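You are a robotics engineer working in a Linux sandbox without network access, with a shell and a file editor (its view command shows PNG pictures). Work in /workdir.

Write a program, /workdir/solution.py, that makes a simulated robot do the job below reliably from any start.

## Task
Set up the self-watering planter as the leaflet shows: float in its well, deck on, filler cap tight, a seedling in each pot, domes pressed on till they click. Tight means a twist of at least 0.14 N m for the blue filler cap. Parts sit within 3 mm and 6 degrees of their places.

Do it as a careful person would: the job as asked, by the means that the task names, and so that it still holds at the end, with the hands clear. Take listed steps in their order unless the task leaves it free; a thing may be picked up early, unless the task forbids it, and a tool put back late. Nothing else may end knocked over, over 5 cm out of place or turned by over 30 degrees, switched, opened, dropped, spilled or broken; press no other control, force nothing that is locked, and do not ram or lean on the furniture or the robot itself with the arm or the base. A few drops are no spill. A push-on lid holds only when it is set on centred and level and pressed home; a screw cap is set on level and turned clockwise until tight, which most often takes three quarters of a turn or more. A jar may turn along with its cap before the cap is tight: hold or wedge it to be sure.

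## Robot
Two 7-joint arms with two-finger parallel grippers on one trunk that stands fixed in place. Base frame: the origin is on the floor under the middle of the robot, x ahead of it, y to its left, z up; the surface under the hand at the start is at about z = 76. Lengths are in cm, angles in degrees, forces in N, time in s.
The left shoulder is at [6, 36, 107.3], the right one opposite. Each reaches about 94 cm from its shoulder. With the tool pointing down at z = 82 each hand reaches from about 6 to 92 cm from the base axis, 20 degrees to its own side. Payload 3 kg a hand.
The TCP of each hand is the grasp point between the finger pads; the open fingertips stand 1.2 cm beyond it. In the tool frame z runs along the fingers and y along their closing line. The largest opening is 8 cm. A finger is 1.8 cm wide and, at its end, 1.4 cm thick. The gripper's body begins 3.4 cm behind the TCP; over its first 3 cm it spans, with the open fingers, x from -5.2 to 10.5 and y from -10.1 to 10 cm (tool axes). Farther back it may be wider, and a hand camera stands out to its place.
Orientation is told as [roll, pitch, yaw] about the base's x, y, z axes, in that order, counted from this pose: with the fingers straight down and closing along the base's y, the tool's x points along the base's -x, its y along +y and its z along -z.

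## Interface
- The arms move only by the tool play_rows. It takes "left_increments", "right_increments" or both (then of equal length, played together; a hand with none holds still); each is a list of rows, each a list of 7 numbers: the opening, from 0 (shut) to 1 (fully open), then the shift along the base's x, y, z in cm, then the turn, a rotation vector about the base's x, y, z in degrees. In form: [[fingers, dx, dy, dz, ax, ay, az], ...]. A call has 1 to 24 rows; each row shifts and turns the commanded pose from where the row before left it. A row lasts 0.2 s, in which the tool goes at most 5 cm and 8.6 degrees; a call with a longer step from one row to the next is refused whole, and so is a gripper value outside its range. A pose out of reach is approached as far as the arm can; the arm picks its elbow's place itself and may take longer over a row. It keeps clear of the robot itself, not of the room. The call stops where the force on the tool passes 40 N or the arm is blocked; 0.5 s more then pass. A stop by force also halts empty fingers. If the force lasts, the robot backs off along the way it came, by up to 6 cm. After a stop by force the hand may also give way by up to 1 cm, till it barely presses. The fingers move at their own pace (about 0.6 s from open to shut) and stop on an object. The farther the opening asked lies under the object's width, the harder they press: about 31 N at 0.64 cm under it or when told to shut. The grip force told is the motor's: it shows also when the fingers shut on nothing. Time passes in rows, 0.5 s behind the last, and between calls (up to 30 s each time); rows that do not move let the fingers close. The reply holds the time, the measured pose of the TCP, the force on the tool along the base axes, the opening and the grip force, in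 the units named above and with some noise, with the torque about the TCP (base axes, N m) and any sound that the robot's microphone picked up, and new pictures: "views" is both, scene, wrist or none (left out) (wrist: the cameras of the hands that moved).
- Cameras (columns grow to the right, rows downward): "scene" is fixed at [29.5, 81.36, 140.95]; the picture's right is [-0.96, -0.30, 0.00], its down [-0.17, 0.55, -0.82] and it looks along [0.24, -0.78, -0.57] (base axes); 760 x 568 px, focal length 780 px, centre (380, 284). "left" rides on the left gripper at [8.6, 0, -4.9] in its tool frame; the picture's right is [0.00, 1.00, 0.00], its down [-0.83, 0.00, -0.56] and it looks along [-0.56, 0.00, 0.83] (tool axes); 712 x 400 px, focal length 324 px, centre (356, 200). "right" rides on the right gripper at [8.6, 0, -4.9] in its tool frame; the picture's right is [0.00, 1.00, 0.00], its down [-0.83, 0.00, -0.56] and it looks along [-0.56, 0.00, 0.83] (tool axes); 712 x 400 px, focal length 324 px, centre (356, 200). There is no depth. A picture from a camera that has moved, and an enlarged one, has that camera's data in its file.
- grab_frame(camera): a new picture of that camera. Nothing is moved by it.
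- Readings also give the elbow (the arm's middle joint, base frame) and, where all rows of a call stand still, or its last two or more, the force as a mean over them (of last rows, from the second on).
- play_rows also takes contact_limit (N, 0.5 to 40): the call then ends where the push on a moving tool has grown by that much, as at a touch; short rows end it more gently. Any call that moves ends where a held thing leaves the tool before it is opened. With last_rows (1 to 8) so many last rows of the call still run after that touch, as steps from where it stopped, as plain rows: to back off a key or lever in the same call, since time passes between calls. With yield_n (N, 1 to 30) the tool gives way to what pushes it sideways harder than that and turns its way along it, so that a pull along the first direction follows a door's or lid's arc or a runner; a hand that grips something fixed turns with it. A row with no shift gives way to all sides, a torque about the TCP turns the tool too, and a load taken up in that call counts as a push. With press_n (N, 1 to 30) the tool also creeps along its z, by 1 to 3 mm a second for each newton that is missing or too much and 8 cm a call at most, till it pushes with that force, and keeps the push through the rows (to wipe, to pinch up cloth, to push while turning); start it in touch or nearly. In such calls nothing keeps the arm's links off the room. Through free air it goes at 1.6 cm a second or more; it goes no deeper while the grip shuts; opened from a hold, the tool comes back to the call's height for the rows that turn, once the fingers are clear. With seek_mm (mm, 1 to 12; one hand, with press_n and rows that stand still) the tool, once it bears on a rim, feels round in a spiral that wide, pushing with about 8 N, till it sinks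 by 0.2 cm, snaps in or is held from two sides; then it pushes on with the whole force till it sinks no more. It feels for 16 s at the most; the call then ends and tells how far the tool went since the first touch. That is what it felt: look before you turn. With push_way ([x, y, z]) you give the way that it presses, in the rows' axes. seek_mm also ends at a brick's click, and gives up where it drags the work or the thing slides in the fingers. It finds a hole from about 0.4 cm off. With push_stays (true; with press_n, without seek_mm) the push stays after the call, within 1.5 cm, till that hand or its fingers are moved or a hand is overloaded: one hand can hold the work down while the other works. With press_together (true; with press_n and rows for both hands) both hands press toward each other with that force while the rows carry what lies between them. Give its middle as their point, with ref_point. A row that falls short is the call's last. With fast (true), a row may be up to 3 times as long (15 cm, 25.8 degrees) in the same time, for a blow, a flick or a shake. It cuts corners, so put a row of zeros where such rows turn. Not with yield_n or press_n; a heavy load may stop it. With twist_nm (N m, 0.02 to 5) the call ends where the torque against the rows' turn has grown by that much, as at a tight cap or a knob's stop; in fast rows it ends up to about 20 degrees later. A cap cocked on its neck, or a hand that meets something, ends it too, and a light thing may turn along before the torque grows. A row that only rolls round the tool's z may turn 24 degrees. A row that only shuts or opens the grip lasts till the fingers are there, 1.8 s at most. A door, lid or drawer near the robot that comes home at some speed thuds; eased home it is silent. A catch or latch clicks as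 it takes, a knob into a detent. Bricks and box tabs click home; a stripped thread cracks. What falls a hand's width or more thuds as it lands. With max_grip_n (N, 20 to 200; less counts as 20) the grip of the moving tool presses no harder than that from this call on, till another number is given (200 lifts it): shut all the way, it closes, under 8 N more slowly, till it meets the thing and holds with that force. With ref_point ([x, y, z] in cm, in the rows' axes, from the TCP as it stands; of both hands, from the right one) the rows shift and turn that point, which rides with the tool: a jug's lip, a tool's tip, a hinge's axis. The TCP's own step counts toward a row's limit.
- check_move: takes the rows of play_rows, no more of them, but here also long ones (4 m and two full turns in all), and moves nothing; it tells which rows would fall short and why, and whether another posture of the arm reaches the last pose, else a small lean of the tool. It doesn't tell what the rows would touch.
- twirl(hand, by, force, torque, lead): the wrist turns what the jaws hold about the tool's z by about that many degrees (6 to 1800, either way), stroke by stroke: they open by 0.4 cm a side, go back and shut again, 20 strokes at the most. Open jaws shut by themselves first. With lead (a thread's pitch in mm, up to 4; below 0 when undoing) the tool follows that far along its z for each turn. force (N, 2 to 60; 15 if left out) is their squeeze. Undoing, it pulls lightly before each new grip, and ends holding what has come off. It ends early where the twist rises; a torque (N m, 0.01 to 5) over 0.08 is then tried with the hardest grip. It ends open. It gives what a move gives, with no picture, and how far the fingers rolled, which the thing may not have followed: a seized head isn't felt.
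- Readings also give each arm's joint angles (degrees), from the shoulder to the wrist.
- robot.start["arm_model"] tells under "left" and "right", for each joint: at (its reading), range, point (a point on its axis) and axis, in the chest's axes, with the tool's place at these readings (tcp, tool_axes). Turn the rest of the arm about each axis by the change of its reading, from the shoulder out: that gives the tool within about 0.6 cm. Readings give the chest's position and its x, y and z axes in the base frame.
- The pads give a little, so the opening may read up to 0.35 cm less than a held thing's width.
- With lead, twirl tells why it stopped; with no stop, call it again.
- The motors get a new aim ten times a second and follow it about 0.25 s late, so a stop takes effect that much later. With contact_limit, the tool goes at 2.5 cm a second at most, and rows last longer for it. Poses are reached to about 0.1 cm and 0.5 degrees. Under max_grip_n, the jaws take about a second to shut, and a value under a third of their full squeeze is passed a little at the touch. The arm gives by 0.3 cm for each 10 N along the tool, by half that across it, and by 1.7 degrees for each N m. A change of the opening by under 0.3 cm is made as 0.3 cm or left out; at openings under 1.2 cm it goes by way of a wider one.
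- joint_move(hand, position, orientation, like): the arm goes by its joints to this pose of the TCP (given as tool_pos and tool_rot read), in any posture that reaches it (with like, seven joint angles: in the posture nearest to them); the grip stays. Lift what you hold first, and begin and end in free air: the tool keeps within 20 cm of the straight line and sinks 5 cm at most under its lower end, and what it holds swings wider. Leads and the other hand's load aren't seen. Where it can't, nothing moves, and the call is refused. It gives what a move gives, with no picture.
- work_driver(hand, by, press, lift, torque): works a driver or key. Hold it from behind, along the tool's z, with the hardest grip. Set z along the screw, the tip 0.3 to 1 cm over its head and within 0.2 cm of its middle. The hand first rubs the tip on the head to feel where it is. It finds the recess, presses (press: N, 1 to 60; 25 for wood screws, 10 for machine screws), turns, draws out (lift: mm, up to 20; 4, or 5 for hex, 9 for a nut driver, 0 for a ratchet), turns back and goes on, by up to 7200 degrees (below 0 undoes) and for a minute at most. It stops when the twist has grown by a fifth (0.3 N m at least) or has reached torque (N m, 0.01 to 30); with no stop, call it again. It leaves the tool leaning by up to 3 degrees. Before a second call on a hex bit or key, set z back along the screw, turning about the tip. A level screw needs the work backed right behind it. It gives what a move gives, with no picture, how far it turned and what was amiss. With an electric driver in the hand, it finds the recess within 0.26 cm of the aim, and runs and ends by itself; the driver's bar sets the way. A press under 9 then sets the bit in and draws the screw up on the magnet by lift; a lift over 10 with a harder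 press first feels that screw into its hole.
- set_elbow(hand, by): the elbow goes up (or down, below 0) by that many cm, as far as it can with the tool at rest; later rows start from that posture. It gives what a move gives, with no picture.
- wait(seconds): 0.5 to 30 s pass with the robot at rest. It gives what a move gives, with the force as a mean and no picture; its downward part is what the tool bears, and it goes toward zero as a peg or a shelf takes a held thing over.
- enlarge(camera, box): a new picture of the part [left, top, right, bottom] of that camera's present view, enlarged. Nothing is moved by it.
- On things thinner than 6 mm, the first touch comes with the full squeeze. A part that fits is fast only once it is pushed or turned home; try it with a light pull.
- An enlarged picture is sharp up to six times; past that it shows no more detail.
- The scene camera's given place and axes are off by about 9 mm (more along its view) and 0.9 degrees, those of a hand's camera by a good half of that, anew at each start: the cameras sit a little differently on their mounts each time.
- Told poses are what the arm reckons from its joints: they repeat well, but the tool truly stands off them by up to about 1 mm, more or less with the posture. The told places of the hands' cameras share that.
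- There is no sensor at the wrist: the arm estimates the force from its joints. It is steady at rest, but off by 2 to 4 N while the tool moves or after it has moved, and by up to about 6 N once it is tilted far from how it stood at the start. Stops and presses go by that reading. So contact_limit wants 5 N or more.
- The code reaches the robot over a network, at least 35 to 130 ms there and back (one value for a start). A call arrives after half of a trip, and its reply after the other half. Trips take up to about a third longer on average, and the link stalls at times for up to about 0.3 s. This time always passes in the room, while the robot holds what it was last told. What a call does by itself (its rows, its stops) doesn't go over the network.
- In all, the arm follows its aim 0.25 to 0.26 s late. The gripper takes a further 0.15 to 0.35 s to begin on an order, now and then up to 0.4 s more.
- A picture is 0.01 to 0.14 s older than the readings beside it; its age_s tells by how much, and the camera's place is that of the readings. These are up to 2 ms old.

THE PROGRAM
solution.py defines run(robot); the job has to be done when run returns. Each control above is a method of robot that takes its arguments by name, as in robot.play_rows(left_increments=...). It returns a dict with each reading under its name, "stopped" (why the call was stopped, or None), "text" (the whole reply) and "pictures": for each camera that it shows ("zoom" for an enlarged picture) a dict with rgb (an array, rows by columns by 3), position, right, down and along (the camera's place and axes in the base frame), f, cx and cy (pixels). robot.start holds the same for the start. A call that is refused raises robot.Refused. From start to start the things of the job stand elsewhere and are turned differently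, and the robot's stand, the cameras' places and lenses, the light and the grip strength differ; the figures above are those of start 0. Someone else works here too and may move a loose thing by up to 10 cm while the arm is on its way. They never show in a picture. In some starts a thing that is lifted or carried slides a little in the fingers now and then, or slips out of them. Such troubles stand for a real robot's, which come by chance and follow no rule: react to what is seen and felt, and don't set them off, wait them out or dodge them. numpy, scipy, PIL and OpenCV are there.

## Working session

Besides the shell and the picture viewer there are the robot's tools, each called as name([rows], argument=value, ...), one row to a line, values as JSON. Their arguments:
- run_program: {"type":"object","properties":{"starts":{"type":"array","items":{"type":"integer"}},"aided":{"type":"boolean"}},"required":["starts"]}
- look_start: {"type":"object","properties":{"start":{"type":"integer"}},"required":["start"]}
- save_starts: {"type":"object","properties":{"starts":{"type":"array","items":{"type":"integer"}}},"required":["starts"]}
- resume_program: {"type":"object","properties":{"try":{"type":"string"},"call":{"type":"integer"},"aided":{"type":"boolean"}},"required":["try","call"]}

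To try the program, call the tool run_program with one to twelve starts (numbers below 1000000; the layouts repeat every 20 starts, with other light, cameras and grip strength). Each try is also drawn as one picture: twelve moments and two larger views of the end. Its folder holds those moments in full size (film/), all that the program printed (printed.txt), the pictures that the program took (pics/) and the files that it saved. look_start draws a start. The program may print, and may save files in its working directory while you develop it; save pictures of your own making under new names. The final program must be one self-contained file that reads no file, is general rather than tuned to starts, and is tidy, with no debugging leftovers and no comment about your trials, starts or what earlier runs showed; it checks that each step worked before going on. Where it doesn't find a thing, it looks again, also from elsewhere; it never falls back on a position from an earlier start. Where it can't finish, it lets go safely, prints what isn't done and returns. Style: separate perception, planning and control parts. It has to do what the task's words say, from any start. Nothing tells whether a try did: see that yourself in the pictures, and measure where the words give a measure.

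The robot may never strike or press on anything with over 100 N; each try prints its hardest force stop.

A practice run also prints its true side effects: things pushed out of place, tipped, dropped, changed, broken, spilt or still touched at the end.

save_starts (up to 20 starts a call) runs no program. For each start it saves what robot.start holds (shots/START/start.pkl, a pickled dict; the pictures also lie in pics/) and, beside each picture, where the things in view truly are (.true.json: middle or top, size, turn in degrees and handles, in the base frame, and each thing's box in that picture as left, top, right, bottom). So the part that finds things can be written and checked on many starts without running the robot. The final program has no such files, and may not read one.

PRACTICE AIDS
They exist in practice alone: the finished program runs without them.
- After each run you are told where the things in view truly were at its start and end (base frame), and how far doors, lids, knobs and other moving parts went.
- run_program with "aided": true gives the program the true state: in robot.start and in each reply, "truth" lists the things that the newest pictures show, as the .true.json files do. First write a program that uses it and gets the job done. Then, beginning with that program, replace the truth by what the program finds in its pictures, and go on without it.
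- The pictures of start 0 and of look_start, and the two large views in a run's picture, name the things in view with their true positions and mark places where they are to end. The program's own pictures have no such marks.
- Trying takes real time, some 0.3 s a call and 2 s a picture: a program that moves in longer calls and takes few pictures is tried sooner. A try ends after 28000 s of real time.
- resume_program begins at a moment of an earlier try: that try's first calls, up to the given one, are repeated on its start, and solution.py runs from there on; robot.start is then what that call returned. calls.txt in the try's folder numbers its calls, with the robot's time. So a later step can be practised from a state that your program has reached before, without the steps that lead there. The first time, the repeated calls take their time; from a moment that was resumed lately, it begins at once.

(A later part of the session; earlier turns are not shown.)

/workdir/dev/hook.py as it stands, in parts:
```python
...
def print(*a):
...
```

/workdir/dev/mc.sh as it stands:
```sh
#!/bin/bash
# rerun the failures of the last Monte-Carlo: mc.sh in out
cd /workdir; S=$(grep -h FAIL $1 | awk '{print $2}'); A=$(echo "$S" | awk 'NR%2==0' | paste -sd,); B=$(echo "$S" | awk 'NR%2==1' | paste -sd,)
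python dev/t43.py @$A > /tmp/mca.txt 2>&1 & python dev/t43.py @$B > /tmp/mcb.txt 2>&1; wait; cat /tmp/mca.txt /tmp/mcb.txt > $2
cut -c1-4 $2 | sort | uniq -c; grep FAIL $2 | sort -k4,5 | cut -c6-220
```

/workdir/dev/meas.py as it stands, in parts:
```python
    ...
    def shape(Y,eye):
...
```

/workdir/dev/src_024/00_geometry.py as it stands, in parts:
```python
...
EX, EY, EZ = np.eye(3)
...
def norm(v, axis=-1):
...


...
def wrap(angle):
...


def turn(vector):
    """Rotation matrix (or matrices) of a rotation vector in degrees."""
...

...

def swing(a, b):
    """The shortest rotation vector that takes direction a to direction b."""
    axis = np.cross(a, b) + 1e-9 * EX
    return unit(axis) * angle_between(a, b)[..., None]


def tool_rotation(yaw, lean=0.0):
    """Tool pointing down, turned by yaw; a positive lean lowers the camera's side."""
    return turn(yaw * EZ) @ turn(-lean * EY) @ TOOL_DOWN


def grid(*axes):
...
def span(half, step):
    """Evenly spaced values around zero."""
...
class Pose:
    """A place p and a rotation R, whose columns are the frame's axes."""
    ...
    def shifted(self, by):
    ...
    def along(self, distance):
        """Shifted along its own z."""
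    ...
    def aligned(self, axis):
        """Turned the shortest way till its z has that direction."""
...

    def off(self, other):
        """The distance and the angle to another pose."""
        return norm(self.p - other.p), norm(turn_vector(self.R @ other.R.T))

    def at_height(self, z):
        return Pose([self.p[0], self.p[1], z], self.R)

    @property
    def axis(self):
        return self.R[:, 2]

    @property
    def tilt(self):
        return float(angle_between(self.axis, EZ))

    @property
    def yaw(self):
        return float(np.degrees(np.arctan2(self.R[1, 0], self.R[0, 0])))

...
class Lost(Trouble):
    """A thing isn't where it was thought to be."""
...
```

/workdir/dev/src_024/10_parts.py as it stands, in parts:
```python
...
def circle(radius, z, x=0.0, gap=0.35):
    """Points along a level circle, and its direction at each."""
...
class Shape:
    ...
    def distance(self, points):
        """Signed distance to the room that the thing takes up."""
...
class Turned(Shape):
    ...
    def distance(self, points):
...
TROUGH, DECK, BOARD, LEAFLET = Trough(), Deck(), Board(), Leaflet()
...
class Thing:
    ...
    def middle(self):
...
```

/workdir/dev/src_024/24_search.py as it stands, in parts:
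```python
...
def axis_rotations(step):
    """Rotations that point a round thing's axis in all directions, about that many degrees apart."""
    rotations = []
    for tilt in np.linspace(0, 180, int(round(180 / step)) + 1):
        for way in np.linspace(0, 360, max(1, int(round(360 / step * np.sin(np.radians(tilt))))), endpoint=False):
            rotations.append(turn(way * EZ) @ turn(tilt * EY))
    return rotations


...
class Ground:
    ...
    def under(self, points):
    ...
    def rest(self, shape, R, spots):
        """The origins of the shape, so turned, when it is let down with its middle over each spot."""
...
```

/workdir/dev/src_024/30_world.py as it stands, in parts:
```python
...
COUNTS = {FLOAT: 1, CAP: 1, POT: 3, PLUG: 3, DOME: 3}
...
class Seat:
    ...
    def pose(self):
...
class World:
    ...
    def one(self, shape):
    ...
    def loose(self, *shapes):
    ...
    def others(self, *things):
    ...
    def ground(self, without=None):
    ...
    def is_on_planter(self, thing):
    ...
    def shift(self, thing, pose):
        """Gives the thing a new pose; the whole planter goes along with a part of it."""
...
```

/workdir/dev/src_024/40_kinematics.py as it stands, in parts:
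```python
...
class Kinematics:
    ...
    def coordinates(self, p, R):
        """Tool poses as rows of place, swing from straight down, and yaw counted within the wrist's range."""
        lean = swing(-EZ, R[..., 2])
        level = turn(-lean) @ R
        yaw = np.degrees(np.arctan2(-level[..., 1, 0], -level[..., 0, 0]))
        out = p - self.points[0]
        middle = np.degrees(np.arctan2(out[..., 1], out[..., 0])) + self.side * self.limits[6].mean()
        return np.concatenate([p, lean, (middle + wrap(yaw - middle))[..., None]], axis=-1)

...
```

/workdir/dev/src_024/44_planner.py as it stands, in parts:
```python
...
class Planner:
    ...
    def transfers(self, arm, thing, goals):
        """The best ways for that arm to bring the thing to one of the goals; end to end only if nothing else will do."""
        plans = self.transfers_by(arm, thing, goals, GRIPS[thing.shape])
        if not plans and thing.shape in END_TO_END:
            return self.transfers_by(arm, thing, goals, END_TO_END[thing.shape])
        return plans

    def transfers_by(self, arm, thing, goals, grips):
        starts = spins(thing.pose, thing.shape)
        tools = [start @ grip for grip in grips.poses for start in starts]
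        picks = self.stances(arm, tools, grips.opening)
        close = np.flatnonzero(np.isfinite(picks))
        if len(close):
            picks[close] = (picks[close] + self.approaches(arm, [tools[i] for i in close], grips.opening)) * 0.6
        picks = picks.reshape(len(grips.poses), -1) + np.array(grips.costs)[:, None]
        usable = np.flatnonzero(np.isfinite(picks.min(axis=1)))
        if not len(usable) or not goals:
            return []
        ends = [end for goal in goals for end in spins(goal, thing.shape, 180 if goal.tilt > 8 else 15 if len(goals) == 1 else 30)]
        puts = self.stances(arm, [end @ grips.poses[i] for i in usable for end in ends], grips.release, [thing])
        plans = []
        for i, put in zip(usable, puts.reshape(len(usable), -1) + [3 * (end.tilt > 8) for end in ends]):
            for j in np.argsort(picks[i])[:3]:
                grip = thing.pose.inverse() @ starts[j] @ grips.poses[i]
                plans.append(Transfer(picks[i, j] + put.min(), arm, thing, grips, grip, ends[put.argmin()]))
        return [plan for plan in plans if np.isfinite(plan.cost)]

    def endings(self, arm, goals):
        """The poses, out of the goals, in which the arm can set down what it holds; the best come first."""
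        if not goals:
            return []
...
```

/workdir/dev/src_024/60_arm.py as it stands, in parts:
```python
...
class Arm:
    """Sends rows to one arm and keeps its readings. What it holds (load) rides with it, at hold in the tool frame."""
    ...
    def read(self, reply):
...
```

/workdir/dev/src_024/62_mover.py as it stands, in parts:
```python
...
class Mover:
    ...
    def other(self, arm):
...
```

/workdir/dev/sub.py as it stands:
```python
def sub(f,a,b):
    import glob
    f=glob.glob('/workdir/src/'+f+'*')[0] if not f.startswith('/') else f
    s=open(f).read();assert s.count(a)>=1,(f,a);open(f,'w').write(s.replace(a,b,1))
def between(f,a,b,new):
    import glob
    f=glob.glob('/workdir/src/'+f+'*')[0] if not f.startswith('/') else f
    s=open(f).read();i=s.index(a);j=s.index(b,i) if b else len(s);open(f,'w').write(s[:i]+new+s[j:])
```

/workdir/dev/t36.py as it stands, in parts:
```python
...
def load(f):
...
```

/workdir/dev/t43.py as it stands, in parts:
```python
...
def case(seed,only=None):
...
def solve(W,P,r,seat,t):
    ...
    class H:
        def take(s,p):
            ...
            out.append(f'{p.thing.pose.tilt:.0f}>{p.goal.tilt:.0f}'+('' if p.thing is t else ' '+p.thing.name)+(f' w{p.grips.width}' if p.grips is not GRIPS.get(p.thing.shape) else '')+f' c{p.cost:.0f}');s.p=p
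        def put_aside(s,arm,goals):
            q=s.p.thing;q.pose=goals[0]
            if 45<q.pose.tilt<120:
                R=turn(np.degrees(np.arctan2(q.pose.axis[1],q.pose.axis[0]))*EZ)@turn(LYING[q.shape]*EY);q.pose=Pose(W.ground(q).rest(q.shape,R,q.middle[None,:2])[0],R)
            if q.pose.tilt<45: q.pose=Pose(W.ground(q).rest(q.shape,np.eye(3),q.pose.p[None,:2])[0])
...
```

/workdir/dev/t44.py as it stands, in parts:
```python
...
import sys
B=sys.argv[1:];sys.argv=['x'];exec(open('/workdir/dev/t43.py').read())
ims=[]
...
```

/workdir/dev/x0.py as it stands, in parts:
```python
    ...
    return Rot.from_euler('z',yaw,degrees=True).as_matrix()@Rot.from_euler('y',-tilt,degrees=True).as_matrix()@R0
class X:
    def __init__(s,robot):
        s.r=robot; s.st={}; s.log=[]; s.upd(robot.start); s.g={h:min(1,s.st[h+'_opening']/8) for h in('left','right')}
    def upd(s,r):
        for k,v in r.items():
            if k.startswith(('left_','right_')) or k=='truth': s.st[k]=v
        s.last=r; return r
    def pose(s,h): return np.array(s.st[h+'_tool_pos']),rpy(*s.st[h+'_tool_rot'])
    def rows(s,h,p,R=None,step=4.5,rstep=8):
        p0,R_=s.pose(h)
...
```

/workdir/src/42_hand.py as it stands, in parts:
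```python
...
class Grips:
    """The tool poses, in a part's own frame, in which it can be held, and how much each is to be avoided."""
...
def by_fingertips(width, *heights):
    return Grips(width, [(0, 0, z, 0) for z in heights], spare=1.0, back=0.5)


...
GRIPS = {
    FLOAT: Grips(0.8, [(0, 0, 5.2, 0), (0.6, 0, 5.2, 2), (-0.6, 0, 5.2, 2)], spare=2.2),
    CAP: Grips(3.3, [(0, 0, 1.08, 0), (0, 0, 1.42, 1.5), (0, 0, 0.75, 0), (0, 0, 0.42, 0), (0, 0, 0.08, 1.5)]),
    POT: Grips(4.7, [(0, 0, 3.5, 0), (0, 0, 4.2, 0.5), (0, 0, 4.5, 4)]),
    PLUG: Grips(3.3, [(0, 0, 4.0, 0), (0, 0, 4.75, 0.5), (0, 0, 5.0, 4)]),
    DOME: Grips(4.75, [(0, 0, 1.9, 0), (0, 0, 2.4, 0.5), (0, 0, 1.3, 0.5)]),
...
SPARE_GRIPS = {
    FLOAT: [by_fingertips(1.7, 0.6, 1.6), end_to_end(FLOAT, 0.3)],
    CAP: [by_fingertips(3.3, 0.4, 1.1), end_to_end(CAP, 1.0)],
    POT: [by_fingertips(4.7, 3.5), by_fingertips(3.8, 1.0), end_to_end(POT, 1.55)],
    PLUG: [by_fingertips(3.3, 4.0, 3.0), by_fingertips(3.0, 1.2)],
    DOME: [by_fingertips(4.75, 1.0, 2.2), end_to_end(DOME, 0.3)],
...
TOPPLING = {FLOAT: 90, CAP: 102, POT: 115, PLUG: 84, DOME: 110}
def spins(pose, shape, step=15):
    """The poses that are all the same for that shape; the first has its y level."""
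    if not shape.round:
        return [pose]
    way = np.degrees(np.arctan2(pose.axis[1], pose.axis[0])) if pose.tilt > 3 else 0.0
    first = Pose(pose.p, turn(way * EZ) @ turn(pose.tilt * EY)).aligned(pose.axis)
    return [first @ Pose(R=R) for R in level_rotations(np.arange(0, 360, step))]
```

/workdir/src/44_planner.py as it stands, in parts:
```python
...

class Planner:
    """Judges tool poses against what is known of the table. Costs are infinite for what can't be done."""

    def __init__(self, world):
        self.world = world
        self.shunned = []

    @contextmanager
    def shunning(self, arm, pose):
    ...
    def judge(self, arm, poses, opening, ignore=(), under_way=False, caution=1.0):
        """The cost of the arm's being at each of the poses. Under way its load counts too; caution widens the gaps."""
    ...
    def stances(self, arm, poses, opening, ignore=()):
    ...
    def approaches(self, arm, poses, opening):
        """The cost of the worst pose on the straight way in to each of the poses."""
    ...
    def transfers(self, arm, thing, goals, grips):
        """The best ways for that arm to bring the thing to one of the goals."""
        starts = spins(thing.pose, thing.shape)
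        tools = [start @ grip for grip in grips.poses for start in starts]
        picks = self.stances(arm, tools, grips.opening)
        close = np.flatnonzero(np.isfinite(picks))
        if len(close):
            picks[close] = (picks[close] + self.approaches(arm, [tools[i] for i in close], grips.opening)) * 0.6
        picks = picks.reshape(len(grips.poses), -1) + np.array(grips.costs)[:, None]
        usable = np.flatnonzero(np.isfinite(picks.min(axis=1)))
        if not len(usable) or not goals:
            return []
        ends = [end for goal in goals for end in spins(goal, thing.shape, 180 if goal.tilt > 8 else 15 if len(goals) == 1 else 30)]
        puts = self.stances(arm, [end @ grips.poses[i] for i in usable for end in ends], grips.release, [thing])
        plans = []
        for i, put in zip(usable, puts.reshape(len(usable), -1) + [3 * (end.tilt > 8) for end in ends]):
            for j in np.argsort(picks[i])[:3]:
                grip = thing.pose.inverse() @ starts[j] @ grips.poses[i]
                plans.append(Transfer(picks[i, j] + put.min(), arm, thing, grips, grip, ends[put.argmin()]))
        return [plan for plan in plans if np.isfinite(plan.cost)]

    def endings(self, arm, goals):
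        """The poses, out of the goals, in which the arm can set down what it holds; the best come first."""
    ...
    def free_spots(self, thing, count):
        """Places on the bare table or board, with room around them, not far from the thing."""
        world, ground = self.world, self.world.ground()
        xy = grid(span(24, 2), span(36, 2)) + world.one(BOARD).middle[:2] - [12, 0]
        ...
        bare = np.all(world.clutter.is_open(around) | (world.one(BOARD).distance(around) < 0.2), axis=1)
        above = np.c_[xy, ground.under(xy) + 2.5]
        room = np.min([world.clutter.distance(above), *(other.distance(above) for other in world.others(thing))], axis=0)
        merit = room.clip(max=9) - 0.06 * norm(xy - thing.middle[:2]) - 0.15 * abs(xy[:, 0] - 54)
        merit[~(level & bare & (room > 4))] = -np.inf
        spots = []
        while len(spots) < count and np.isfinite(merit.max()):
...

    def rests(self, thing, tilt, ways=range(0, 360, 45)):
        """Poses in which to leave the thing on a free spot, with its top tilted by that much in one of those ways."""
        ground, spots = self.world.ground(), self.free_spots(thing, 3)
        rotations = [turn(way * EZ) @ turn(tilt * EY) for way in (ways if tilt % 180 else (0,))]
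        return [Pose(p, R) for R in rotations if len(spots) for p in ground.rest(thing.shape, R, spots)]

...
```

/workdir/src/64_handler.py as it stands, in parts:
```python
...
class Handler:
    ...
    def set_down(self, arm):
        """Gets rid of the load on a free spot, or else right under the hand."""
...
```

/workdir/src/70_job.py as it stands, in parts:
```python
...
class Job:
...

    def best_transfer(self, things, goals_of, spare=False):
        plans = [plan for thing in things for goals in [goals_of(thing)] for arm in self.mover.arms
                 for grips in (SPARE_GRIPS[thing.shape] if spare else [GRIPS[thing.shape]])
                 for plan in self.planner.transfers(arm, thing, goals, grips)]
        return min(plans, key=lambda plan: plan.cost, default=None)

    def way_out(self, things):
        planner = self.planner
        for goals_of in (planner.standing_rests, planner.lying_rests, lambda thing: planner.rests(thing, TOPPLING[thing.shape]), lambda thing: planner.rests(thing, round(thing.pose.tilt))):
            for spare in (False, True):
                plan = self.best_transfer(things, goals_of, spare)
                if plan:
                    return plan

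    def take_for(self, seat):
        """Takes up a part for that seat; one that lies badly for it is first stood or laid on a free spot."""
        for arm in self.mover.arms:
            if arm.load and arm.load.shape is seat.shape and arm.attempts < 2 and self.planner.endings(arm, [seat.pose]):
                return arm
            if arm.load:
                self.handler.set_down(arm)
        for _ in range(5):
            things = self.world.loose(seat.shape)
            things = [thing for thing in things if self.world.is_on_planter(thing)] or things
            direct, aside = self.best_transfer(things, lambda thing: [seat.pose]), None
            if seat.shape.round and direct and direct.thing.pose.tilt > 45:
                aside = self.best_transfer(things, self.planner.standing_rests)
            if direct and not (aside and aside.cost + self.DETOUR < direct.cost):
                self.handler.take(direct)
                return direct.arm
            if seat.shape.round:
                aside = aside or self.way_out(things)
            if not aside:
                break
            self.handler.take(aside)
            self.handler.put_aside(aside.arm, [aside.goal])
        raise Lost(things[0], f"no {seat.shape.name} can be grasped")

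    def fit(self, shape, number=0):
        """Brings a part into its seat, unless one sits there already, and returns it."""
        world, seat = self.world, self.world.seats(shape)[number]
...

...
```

View /workdir/v/a.png

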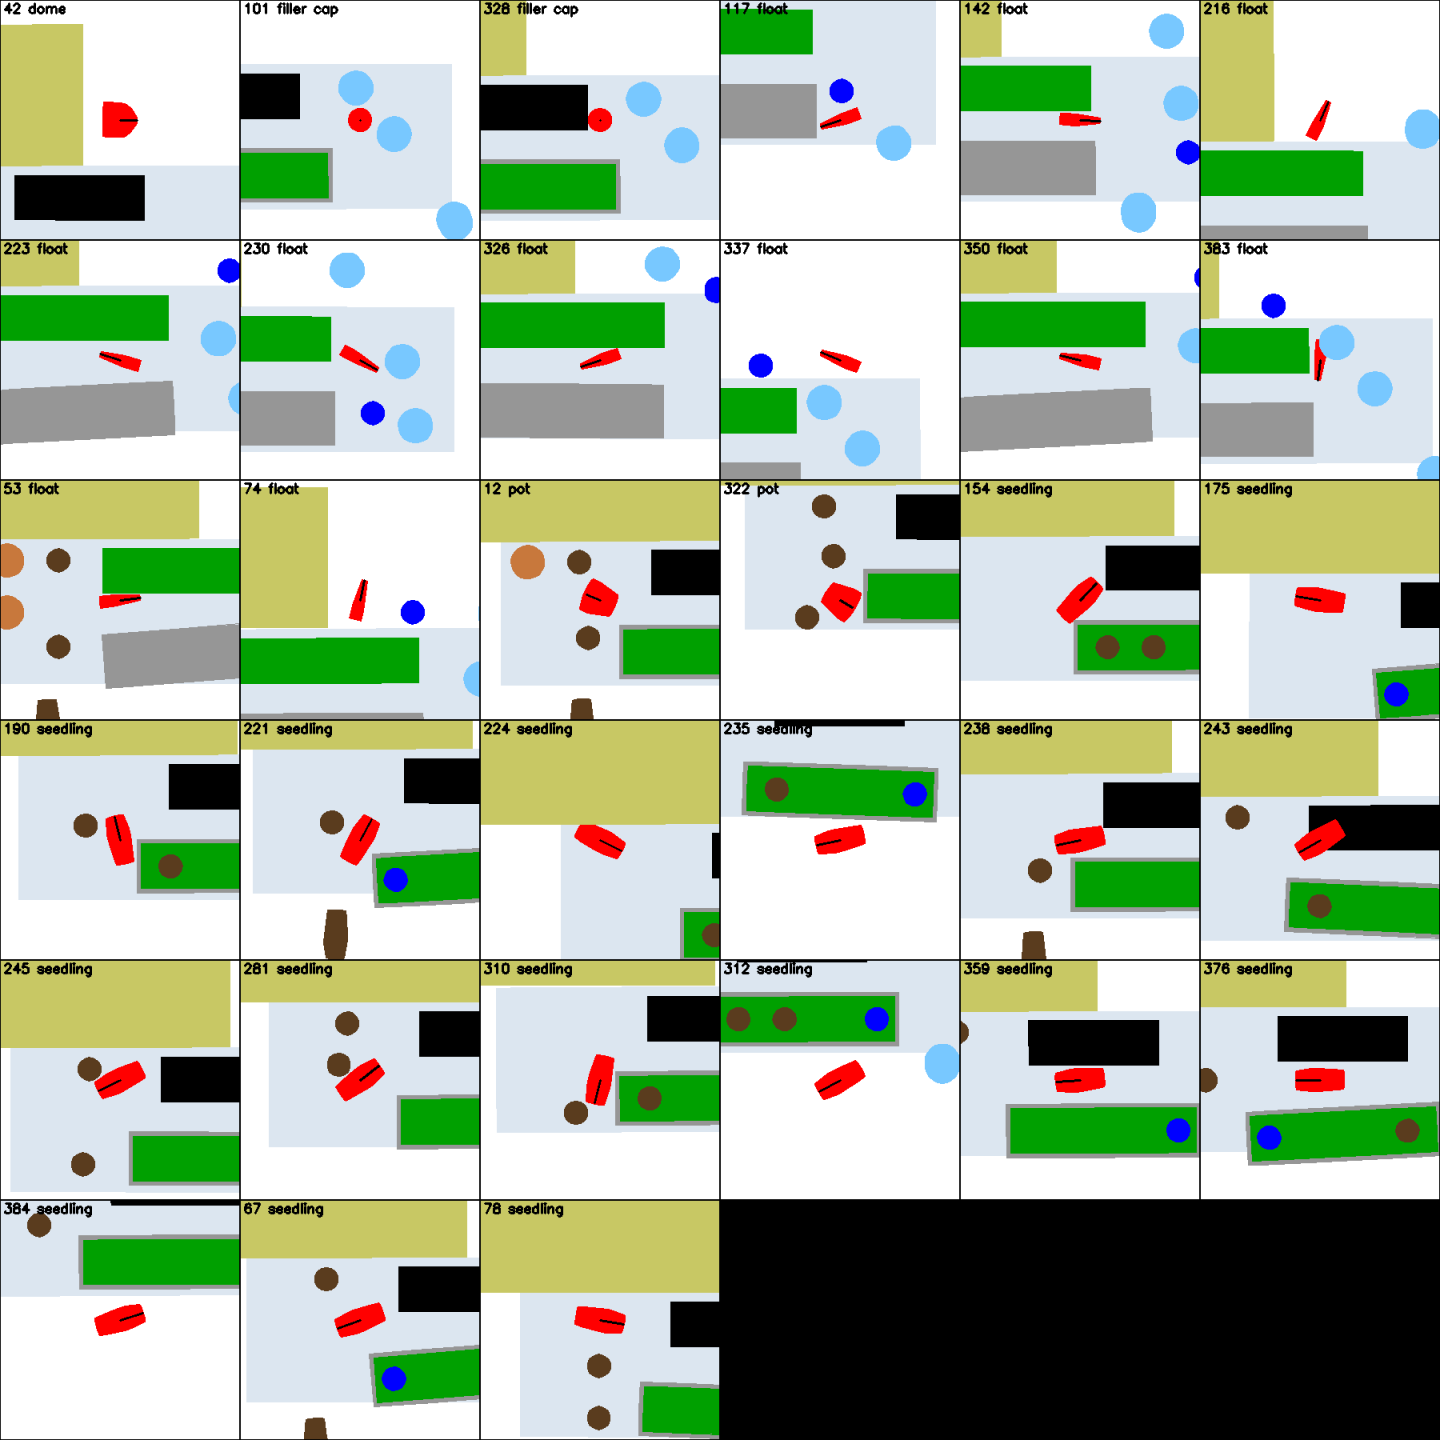

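```bash
cd /workdir && python - <<'EOF'
exec(open('/workdir/dev/sub.py').read())
sub('42',"return Grips(width, [(0, 0, z, 0) for z in heights], spare=1.0, back=0.5)","return Grips(width, [(0, 0, z, 0) for z in heights], (0, 7.5), spare=1.0, back=0.5)")
sub('00','''    @property
    def yaw(self):
        return float(np.degrees(np.arctan2(self.R[1, 0], self.R[0, 0])))
''','''    @property
    def yaw(self):
        return bearing(self.R[:, 0])
''')
sub('00','''def swing(a, b):''','''def bearing(v):
    """The way that a vector points, seen from above."""
    return np.degrees(np.arctan2(v[..., 1], v[..., 0]))


def swing(a, b):''')
sub('00','''def tool_rotation(''','''def tilted(tilt, way):
    """The rotation that tilts z by that much toward that bearing."""
    return turn(way * EZ) @ turn(tilt * EY)


def tool_rotation(''')
sub('24',"rotations.append(turn(way * EZ) @ turn(tilt * EY))","rotations.append(tilted(tilt, way))")
sub('40',"yaw = np.degrees(np.arctan2(-level[..., 1, 0], -level[..., 0, 0]))\n        out = p - self.points[0]\n        middle = np.degrees(np.arctan2(out[..., 1], out[..., 0])) + self.side","yaw = bearing(-level[..., 0])\n        middle = bearing(p - self.points[0]) + self.side")
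sub('42','''    way = np.degrees(np.arctan2(pose.axis[1], pose.axis[0])) if pose.tilt > 3 else 0.0
    first = Pose(pose.p, turn(way * EZ) @ turn(pose.tilt * EY)).aligned(pose.axis)
''','''    first = Pose(pose.p, tilted(pose.tilt, bearing(pose.axis) if pose.tilt > 3 else 0.0)).aligned(pose.axis)
''')
sub('44',"rotations = [turn(way * EZ) @ turn(tilt * EY) for way in (ways if tilt % 180 else (0,))]","rotations = [tilted(tilt, way) for way in (ways if tilt % 180 else (0,))]")
sub('44','''class Planner:''','''class Shove:
    """A plan: that arm's shut fingers go from the pose tool by that shift, and push the thing ahead of them."""

    def __init__(self, cost, arm, thing, tool, shift):
        self.cost, self.arm, self.thing, self.tool, self.shift = cost, arm, thing, tool, shift


def cheapest(plans):
    return min((plan for plan in plans if np.isfinite(plan.cost)), key=lambda plan: plan.cost, default=None)


class Planner:''')
sub('44',"        return [plan for plan in plans if np.isfinite(plan.cost)]\n","""        return plans

    def shoves(self, arm, thing):
        \"\"\"Ways for that arm to push the thing, lengthwise or sideways, to where it has more room.\"\"\"
        plans, skin, steps = [], thing.skin, np.arange(21.0)
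        for way in bearing(thing.pose.axis) + np.arange(0, 360, 90 if 45 < thing.pose.tilt < 135 else 45):
            ahead = turn(way * EZ)[:, 0]
            swept = skin + 0.3 * EZ + steps[:, None, None] * ahead
            gaps = np.minimum(self.room(swept, thing), self.world.one(BOARD).distance(swept) + 0.3).min(axis=1)
            merit = self.room(thing.middle + EZ + steps[:, None] * ahead, thing).clip(max=11) - 0.15 * steps
            far = np.argmax(np.where(np.logical_and.accumulate(gaps > min(gaps[0], 0.3) - 0.1), merit, -np.inf))
            if far < 2:
                continue
            tip = thing.middle + (((skin - thing.middle) @ ahead).min() - 1.7) * ahead
            tip[2] = max(self.world.ground(thing).under(tip + circle(1.6, 0)[0]).max() + 0.4, thing.middle[2] - 1.2)
            tools = [Pose(tip, tool_rotation(way + yaw, lean)).along(-1.2) for yaw in range(0, 360, 90) for lean in span(30, 10)]
            costs = self.stances(arm, tools, 0) + self.approaches(arm, tools, 0) - 2 * (merit[far] - merit[0])
            costs += np.max([self.judge(arm, [tool.shifted(by * ahead) for tool in tools], 0, [thing]) for by in range(far + 1, 0, -3)], axis=0)
            plans += [Shove(cost, arm, thing, tool, (far + 0.5) * ahead) for cost, tool in zip(costs, tools) if tip[2] < thing.middle[2] + 0.3]
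        return plans

    def room(self, points, thing):
        \"\"\"How far the points are from all but that thing and the board.\"\"\"
        return np.min([self.world.clutter.distance(points), *(other.distance(points) for other in self.world.others(thing))], axis=0)
""")
sub('44','''        above = np.c_[xy, ground.under(xy) + 2.5]
        room = np.min([world.clutter.distance(above), *(other.distance(above) for other in world.others(thing))], axis=0)
        merit = room.clip(max=9) - 0.06 * norm(xy - thing.middle[:2]) - 0.15 * abs(xy[:, 0] - 54)
        merit[~(level & bare & (room > 4))] = -np.inf
''','''        room, away = self.room(np.c_[xy, ground.under(xy) + 2.5], thing), norm(xy - thing.middle[:2])
        merit = room.clip(max=9) - 0.06 * away - 0.15 * abs(xy[:, 0] - 54)
        merit[~(level & bare & (room > 4))] = -np.inf
''')
between('70','    def best_transfer','    def fit(','''    def best_transfer(self, things, goals_of, spare=False):
        return cheapest(plan for thing in things for goals in [goals_of(thing)] for arm in self.mover.arms
                        for grips in (SPARE_GRIPS[thing.shape] if spare else [GRIPS[thing.shape]])
                        for plan in self.planner.transfers(arm, thing, goals, grips))

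    def way_out(self, things):
        planner = self.planner
        for goals_of in (planner.standing_rests, planner.lying_rests, lambda thing: planner.rests(thing, TOPPLING[thing.shape]), lambda thing: planner.rests(thing, round(thing.pose.tilt))):
            for spare in (False, True):
                plan = self.best_transfer(things, goals_of, spare)
                if plan:
                    return plan

    def take_for(self, seat):
        """Takes up a part for that seat; one that lies badly for it is first stood or laid on a free spot."""
        for arm in self.mover.arms:
            if arm.load and arm.load.shape is seat.shape and arm.attempts < 2 and self.planner.endings(arm, [seat.pose]):
                return arm
            if arm.load:
                self.handler.set_down(arm)
        for _ in range(6):
            things = self.world.loose(seat.shape)
            things = [thing for thing in things if self.world.is_on_planter(thing)] or things
            direct, aside = self.best_transfer(things, lambda thing: [seat.pose]), None
            if seat.shape.round and direct and direct.thing.pose.tilt > 45:
                aside = self.best_transfer(things, self.planner.standing_rests)
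            if direct and not (aside and aside.cost + self.DETOUR < direct.cost):
                self.handler.take(direct)
                return direct.arm
            if seat.shape.round:
                aside = aside or self.way_out(things)
            if not aside:
                near = [other for other in self.world.loose(*COUNTS) if other not in things and other.distance(things[0].middle) < 6]
                aside = self.best_transfer(near, self.planner.standing_rests)
            if not aside:
                shove = cheapest(plan for thing in things for arm in self.mover.arms for plan in self.planner.shoves(arm, thing))
                if not shove:
                    break
                self.handler.shove(shove)
                continue
            self.handler.take(aside)
            self.handler.put_aside(aside.arm, [aside.goal])
        raise Lost(things[0], f"no {seat.shape.name} can be grasped")

''')
sub('/workdir/dev/t43.py',"        def put_aside(s","        def shove(s,p):\n            out.append(f'shove {p.shift.round()} c{p.cost:.0f}');q=p.thing;q.pose=Pose(W.ground(q).rest(q.shape,q.pose.R,(q.middle+p.shift*(1-.5/norm(p.shift)))[None,:2])[0],q.pose.R)\n        def put_aside(s")
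EOF
dev/mc.sh dev/mc1.txt dev/mc2.txt; grep ok dev/mc2.txt | cut -c6-220
```

```text
     21 FAIL
     12 ok  
42 w2 dome t89 [88.  -5.5 78.4] [(2.7, 'leaflet'), (15.7, 'trough')] cl2 |  3s
117 w2 float t90 [ 65.  -16.7  78. ] [(0.5, 'trough'), (1.3, 'filler cap')] cl15 | 0>0 dome c1 14s
142 w1 float t90 [ 58.  -21.4  77.9] [(0.4, 'deck'), (2.2, 'trough')] cl18 |  5s
216 w17 float t90 [69.7 -6.9 76.8] [(1.8, 'deck'), (4.6, 'leaflet')] cl4 | shove [1. 2. 0.] c31 8s
223 w6 float t90 [ 56.4 -11.2  77.9] [(1.6, 'deck'), (1.6, 'trough')] cl18 |  5s
326 w4 float t90 [62.4 -3.9 77.9] [(0.1, 'deck'), (2.1, 'trough')] cl15 |  5s
350 w6 float t90 [57.4 -8.8 77.9] [(0.9, 'deck'), (2.9, 'trough')] cl17 |  5s
383 w5 float t90 [71.  -4.4 77.8] [(0.0, 'dome'), (0.9, 'deck')] cl12 | 0>0 dome c2 ; 0>0 dome c3 19s
53 w14 float t90 [58.2  5.5 77.8] [(0.3, 'deck'), (3.7, 'trough')] cl22 |  6s
74 w3 float t90 [ 75.5 -14.9  76.8] [(2.6, 'deck'), (3.1, 'leaflet')] cl3 | 0>0 filler cap c9 8s
154 w5 seedling t84 [67.8 22.7 78.6] [(0.2, 'trough'), (3.3, 'deck')] cl20 |  5s
175 w14 seedling t84 [63.  15.3 78.5] [(2.5, 'leaflet'), (8.9, 'trough')] cl24 |  5s
224 w15 seedling t84 [74.5 14.6 78.5] [(0.2, 'leaflet'), (11.1, 'trough')] cl24 |  5s
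235 w12 seedling t84 [58.4  4.9 77.6] [(0.9, 'trough'), (3.7, 'pot')] cl29 |  7s
243 w16 seedling t84 [75.6 12.6 79.9] [(2.6, 'trough'), (3.7, 'deck')] cl15 |  5s
245 w17 seedling t84 [62.2 14.8 78.6] [(0.5, 'seedling'), (2.3, 'leaflet')] cl20 | 0>0 seedling c1 14s
312 w1 seedling t84 [ 42.9 -15.3  77.6] [(2.0, 'trough'), (4.8, 'pot')] cl28 |  8s
359 w9 seedling t84 [62.   1.9 78.5] [(1.6, 'trough'), (3.6, 'deck')] cl18 |  7s
376 w6 seedling t84 [56.6 -1.8 78.6] [(2.3, 'trough'), (4.2, 'deck')] cl19 |  7s
384 w3 seedling t84 [48.  -2.4 77.6] [(2.2, 'trough'), (4.7, 'deck')] cl23 |  7s
78 w12 seedling t84 [77.9 23.8 78.7] [(2.4, 'leaflet'), (3.2, 'seedling')] cl23 | 0>0 seedling c1 ; shove [-1. -4.  0.] c7 14s
67 w14 seedling t84 [58.1  9.4 78.6] [(3.3, 'trough'), (4.0, 'seedling')] cl22 | 0>0 seedling c1 ; 84>84 w3.3 c14 ; 84>0 c20 14s
238 w11 seedling t84 [67.5  7.3 78.6] [(0.7, 'trough'), (2.0, 'seedling')] cl21 | 0>0 seedling c1 ; shove [-3. 13.  0.] c-4 ; 84>0 c8 ; 0>0 c2 18s
310 w3 seedling t84 [58.6  5.5 78.6] [(0.4, 'trough'), (0.6, 'seedling')] cl11 | 0>0 seedling c1 ; shove [-16.   4.   0.] c24 ; 84>0 c12 ; 0>0 c3 21s
337 w5 float t90 [79.3 -8.9 76.8] [(3.1, 'dome'), (5.8, 'deck')] cl6 | 0>0 dome c3 ; 90>90 c56 ; 90>0 c17 7s
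101 w5 filler cap t180 [69.  -7.3 77.8] [(0.5, 'dome'), (1.1, 'dome')] cl15 | 0>0 dome c2 ; 180>180 c7 ; 180>102 c17 ; 90>0 c15 36s
190 w5 seedling t84 [64.9 25.9 78.7] [(0.4, 'trough'), (1.4, 'seedling')] cl26 | 0>0 seedling c1 ; 84>12 c10 ; 0>0 c2 10s
328 w5 filler cap t180 [70.5 -0.7 77.8] [(2.7, 'dome'), (3.9, 'trough')] cl14 | 0>0 dome c2 ; 180>102 w3.3 c46 ; 90>90 c4 ; 90>28 c10 ; 0>0 c2 29s
221 w6 seedling t84 [54.1 10.2 78.6] [(1.0, 'trough'), (1.5, 'seedling')] cl26 | 0>0 seedling c1 ; shove [ 3. -2.  0.] c9 ; 84>12 c13 ; 0>0 c3 21s
230 w10 float t90 [ 74.4 -27.   77.8] [(1.0, 'dome'), (1.3, 'deck')] cl14 | 0>0 dome c2 ; 90>90 c18 ; 90>12 c12 ; 0>0 c2 9s
281 w9 seedling t84 [60.8 17.2 78.5] [(0.5, 'seedling'), (3.5, 'trough')] cl24 | 0>0 seedling c1 ; 84>84 w3.0 c7 ; 84>0 w3.3 c13 ; 0>0 c2 16s
12 w11 pot t79 [68.5 11.3 79.1] [(1.5, 'seedling'), (1.9, 'seedling')] cl24 | 79>79 w4.7 c15 ; 79>0 c7 ; 0>0 c3 7s
322 w2 pot t79 [65.7 16.9 79.2] [(0.3, 'trough'), (1.4, 'seedling')] cl15 | 0>0 seedling c1 ; 0>0 seedling c1 ; 79>79 w3.8 c5 ; 79>16 c9 ; 0>0 c3 27s
```

```bash
cd /workdir && cat > dev/t45.py <<'EOF'
"why no shove"
import sys
B=sys.argv[1:];sys.argv=['x'];exec(open('/workdir/dev/t43.py').read())
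import inspect
src=open('/workdir/src/44_planner.py').read();src=src[src.index('    def shoves'):src.index('    def room')]
src=src.replace("            if far < 2:","            print('  ',arm.hand,round(wrap(way)),'far',far,'merit %.1f'%(merit[far]-merit[0]),gaps[:6].round(1))\n            if far < 2:")
src=src.replace("            costs += np.max","            print('      ok stances',np.isfinite(self.stances(arm,tools,0)).sum(),'appr',np.isfinite(costs).sum(),'tip',tip)\n            costs += np.max")
src=src.replace("            plans += ","            print('      ok path',np.isfinite(costs).sum())\n            plans += ")
exec('class X:\n'+src);Planner.shoves=X.shoves
for seed in map(int,B):
    s,W,P,r,seat,t=case(seed);print(seed,t.name,t.middle)
    P.shoves(Arm(r,'left' if t.middle[1]>0 else 'right'),t)
EOF
sed -i 's/.min() - 1.7) \* ahead/.min() - 2.4) * ahead/; s/(far + 0.5) \* ahead/(far + 1) * ahead/' src/44_planner.py; python dev/t45.py 235 312 359 384 223 175 142 154
```

```text
235 seedling [58.39  4.88 77.63]
   left 103 far 20 merit 4.0 [0.9 1.2 1.4 1.7 1.9 2.2]
      ok stances 22 appr 21 tip [59.72 -0.78 83.24]
      ok path 12
   left -167 far 9 merit 6.6 [0.9 1.9 2.8 3.8 4.8 5.7]
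      ok stances 18 appr 18 tip [62.29  5.79 84.24]
      ok path 17
   left -77 far 0 merit 0.0 [ 0.9  0.6  0.4  0.1 -0.2 -0.4]
   left 13 far 0 merit 0.0 [ 0.9 -0.1 -0.4 -0.4 -0.4 -0.4]
312 seedling [ 42.86 -15.29  77.63]
   right 120 far 13 merit 4.3 [1.5 2.  2.5 3.  3.4 3.9]
      ok stances 0 appr 0 tip [ 45.76 -20.33  77.58]
      ok path 0
   right -150 far 12 merit 4.4 [1.5 2.4 3.2 4.  4.9 5.8]
      ok stances 14 appr 14 tip [ 46.34 -13.29  83.33]
      ok path 10
   right -60 far 0 merit 0.0 [ 1.5  1.   0.5  0.2 -0.  -0.4]
   right 30 far 0 merit 0.0 [ 1.5  0.7  0.2 -0.4 -0.4 -0.4]
359 seedling [62.04  1.85 78.52]
   left 96 far 0 merit 0.0 [0.5 0.6 0.6 0.6 0.6 0.6]
   left -174 far 0 merit 0.0 [ 0.5  0.6 -0.4 -0.4 -0.4 -0.4]
   left -84 far 0 merit 0.0 [0.5 0.5 0.4 0.3 0.2 0.1]
   left 6 far 0 merit 0.0 [ 0.5 -0.3 -0.5 -0.5 -0.5 -0.5]
384 seedling [48.01 -2.38 77.63]
   right -73 far 0 merit 0.0 [1.8 1.5 1.3 1.1 0.9 0.6]
   right 17 far 0 merit 0.0 [ 1.8  1.   0.2 -0.4 -0.4 -0.4]
   right 107 far 14 merit 4.6 [1.8 2.  2.3 2.6 2.8 3.1]
      ok stances 0 appr 0 tip [49.7  -7.95 77.54]
      ok path 0
   right -163 far 7 merit 5.6 [1.8 2.7 3.6 4.5 5.5 6.4]
      ok stances 19 appr 19 tip [51.85 -1.22 83.3 ]
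      ok path 19
223 float [ 56.44 -11.18  77.87]
   right 73 far 0 merit 0.0 [0.6 0.6 0.6 0.6 0.4 0.2]
   right 163 far 0 merit 0.0 [ 0.6  0.6 -0.3 -0.4 -0.4 -0.4]
   right -107 far 1 merit 0.1 [ 0.6  0.6  0.6  0.6  0.3 -0. ]
   right -17 far 0 merit 0.0 [ 0.6  0.6 -0.2 -0.2 -0.2 -0.1]
175 seedling [63.  15.3 78.5]
   left 82 far 0 merit 0.0 [0.6 0.6 0.6 0.6 0.6 0.6]
   left 172 far 5 merit 3.5 [0.6 0.6 0.6 0.6 0.5 0.5]
      ok stances 0 appr 0 tip [66.97 14.71 77.3 ]
      ok path 0
   left -98 far 0 merit 0.0 [0.6 0.6 0.6 0.6 0.6 0.6]
   left -8 far 0 merit 0.0 [ 0.6  0.6  0.6  0.1 -0.8 -1.6]
142 float [ 57.97 -21.37  77.89]
   right -93 far 6 merit 2.5 [0.3 0.4 0.4 0.5 0.5 0.6]
      ok stances 14 appr 14 tip [ 58.24 -16.17  79.24]
      ok path 14
   right -3 far 0 merit 0.0 [ 0.3 -0.1 -0.1 -0.1 -0.1 -0.1]
   right 87 far 0 merit 0.0 [0.3 0.3 0.2 0.2 0.1 0. ]
   right 177 far 1 merit 0.5 [ 0.3  0.6  0.2 -0.4 -0.4 -0.2]
154 seedling [67.83 22.69 78.62]
   left -45 far 0 merit 0.0 [ 0.2  0.  -0.2 -0.4 -0.5 -0.5]
   left 45 far 4 merit 2.6 [0.2 0.6 0.6 0.6 0.6 0.6]
      ok stances 18 appr 18 tip [65.01 19.84 84.33]
      ok path 18
   left 135 far 0 merit 0.0 [ 0.2  0.  -0.1 -0.1 -0.1  0.2]
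   left -135 far 0 merit 0.0 [ 0.2 -0.4 -0.4 -0.4 -0.4 -0.4]
```

```bash
cd /workdir && python - <<'EOF'
exec(open('/workdir/dev/sub.py').read())
between('44','    def shoves','    def room','''    def shoves(self, arm, thing):
        """Ways for that arm to push the thing, about lengthwise or sideways, to where it has more room."""
        plans, skin, steps, ground = [], thing.skin, np.arange(23.0), self.world.ground(thing)
        for way in bearing(thing.pose.axis) + grid(range(0, 360, 90), span(20, 10)).sum(axis=1):
            ahead = turn(way * EZ)[:, 0]
            swept = skin + 0.3 * EZ + steps[:, None, None] * ahead
            gaps = np.minimum(self.room(swept, thing), self.world.one(BOARD).distance(swept) + 0.3).min(axis=1)
            merit = self.room(thing.middle + 2 * EZ + steps[:, None] * ahead, thing).clip(max=11) - 0.05 * steps
            far = np.argmax(np.where(np.logical_and.accumulate(gaps > min(gaps[0], 0.1) - 0.1), merit, -np.inf))
            tip = thing.middle + (((skin - thing.middle) @ ahead).min() - 2.4) * ahead
            tip[2] = max(ground.under(tip + circle(1.2, 0)[0]).max() + 0.3, thing.middle[2] - 0.3)
            if merit[far] > merit[0] + 1 and tip[2] < thing.middle[2] + 0.3:
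                tools = [Pose(tip, tool_rotation(*angles)).along(-1.2) for angles in grid(range(0, 360, 15), span(30, 15))]
                costs = self.stances(arm, tools, 0) + self.approaches(arm, tools, 0) - 3 * (merit[far] - merit[0])
                for i in np.argsort(costs)[:8]:
                    along = self.judge(arm, [tools[i].shifted(by * ahead) for by in range(far + 2)], 0, [thing])
                    plans.append(Shove(costs[i] + along.max(), arm, thing, tools[i], (far + 1) * ahead))
        return plans

''')
EOF
dev/mc.sh dev/mc2.txt dev/mc3.txt; grep ok dev/mc3.txt | cut -c6-220
```

```text
     13 FAIL
      8 ok  
42 w2 dome t89 [88.  -5.5 78.4] [(2.7, 'leaflet'), (15.7, 'trough')] cl2 |  4s
117 w2 float t90 [ 65.  -16.7  78. ] [(0.5, 'trough'), (1.3, 'filler cap')] cl15 | 0>0 dome c1 16s
142 w1 float t90 [ 58.  -21.4  77.9] [(0.4, 'deck'), (2.2, 'trough')] cl18 |  6s
216 w17 float t90 [69.7 -6.9 76.8] [(1.8, 'deck'), (4.6, 'leaflet')] cl4 |  4s
223 w6 float t90 [ 56.4 -11.2  77.9] [(1.6, 'deck'), (1.6, 'trough')] cl18 |  5s
350 w6 float t90 [57.4 -8.8 77.9] [(0.9, 'deck'), (2.9, 'trough')] cl17 |  5s
53 w14 float t90 [58.2  5.5 77.8] [(0.3, 'deck'), (3.7, 'trough')] cl22 |  6s
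74 w3 float t90 [ 75.5 -14.9  76.8] [(2.6, 'deck'), (3.1, 'leaflet')] cl3 | 0>0 filler cap c9 9s
154 w5 seedling t84 [67.8 22.7 78.6] [(0.2, 'trough'), (3.3, 'deck')] cl20 |  6s
243 w16 seedling t84 [75.6 12.6 79.9] [(2.6, 'trough'), (3.7, 'deck')] cl15 |  7s
245 w17 seedling t84 [62.2 14.8 78.6] [(0.5, 'seedling'), (2.3, 'leaflet')] cl20 | 0>0 seedling c1 16s
359 w9 seedling t84 [62.   1.9 78.5] [(1.6, 'trough'), (3.6, 'deck')] cl18 |  7s
376 w6 seedling t84 [56.6 -1.8 78.6] [(2.3, 'trough'), (4.2, 'deck')] cl19 |  8s
224 w15 seedling t84 [74.5 14.6 78.5] [(0.2, 'leaflet'), (11.1, 'trough')] cl24 | shove [ -3. -10.   0.] c-5 ; 84>84 w3.3 c8 ; 84>12 c12 ; 0>0 c3 16s
384 w3 seedling t84 [48.  -2.4 77.6] [(2.2, 'trough'), (4.7, 'deck')] cl23 | shove [ 1. 18.  0.] c-14 ; 84>84 w3.3 c6 ; 84>12 c10 ; 0>0 c3 15s
312 w1 seedling t84 [ 42.9 -15.3  77.6] [(2.0, 'trough'), (4.8, 'pot')] cl28 | shove [-13. -11.   0.] c-6 ; 84>0 c10 ; 0>0 c3 13s
326 w4 float t90 [62.4 -3.9 77.9] [(0.1, 'deck'), (2.1, 'trough')] cl15 | shove [ -0. -21.   0.] c-8 ; 90>12 c29 ; 0>0 c3 8s
78 w12 seedling t84 [77.9 23.8 78.7] [(2.4, 'leaflet'), (3.2, 'seedling')] cl23 | 0>0 seedling c1 ; shove [-4. 23.  0.] c-3 ; 84>12 c13 ; 0>0 c2 14s
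175 w14 seedling t84 [63.  15.3 78.5] [(2.5, 'leaflet'), (8.9, 'trough')] cl24 | shove [-5. 23.  0.] c-6 ; 84>12 c12 ; 0>0 c3 11s
235 w12 seedling t84 [58.4  4.9 77.6] [(0.9, 'trough'), (3.7, 'pot')] cl29 | shove [-5. 22.  0.] c-13 ; 84>0 c9 ; 0>0 c2 12s
383 w5 float t90 [71.  -4.4 77.8] [(0.0, 'dome'), (0.9, 'deck')] cl12 | 0>0 dome c2 ; 0>0 dome c3 ; shove [11.  1.  0.] c26 ; 90>90 c22 ; 90>12 c31 ; 0>0 c3 25s
```

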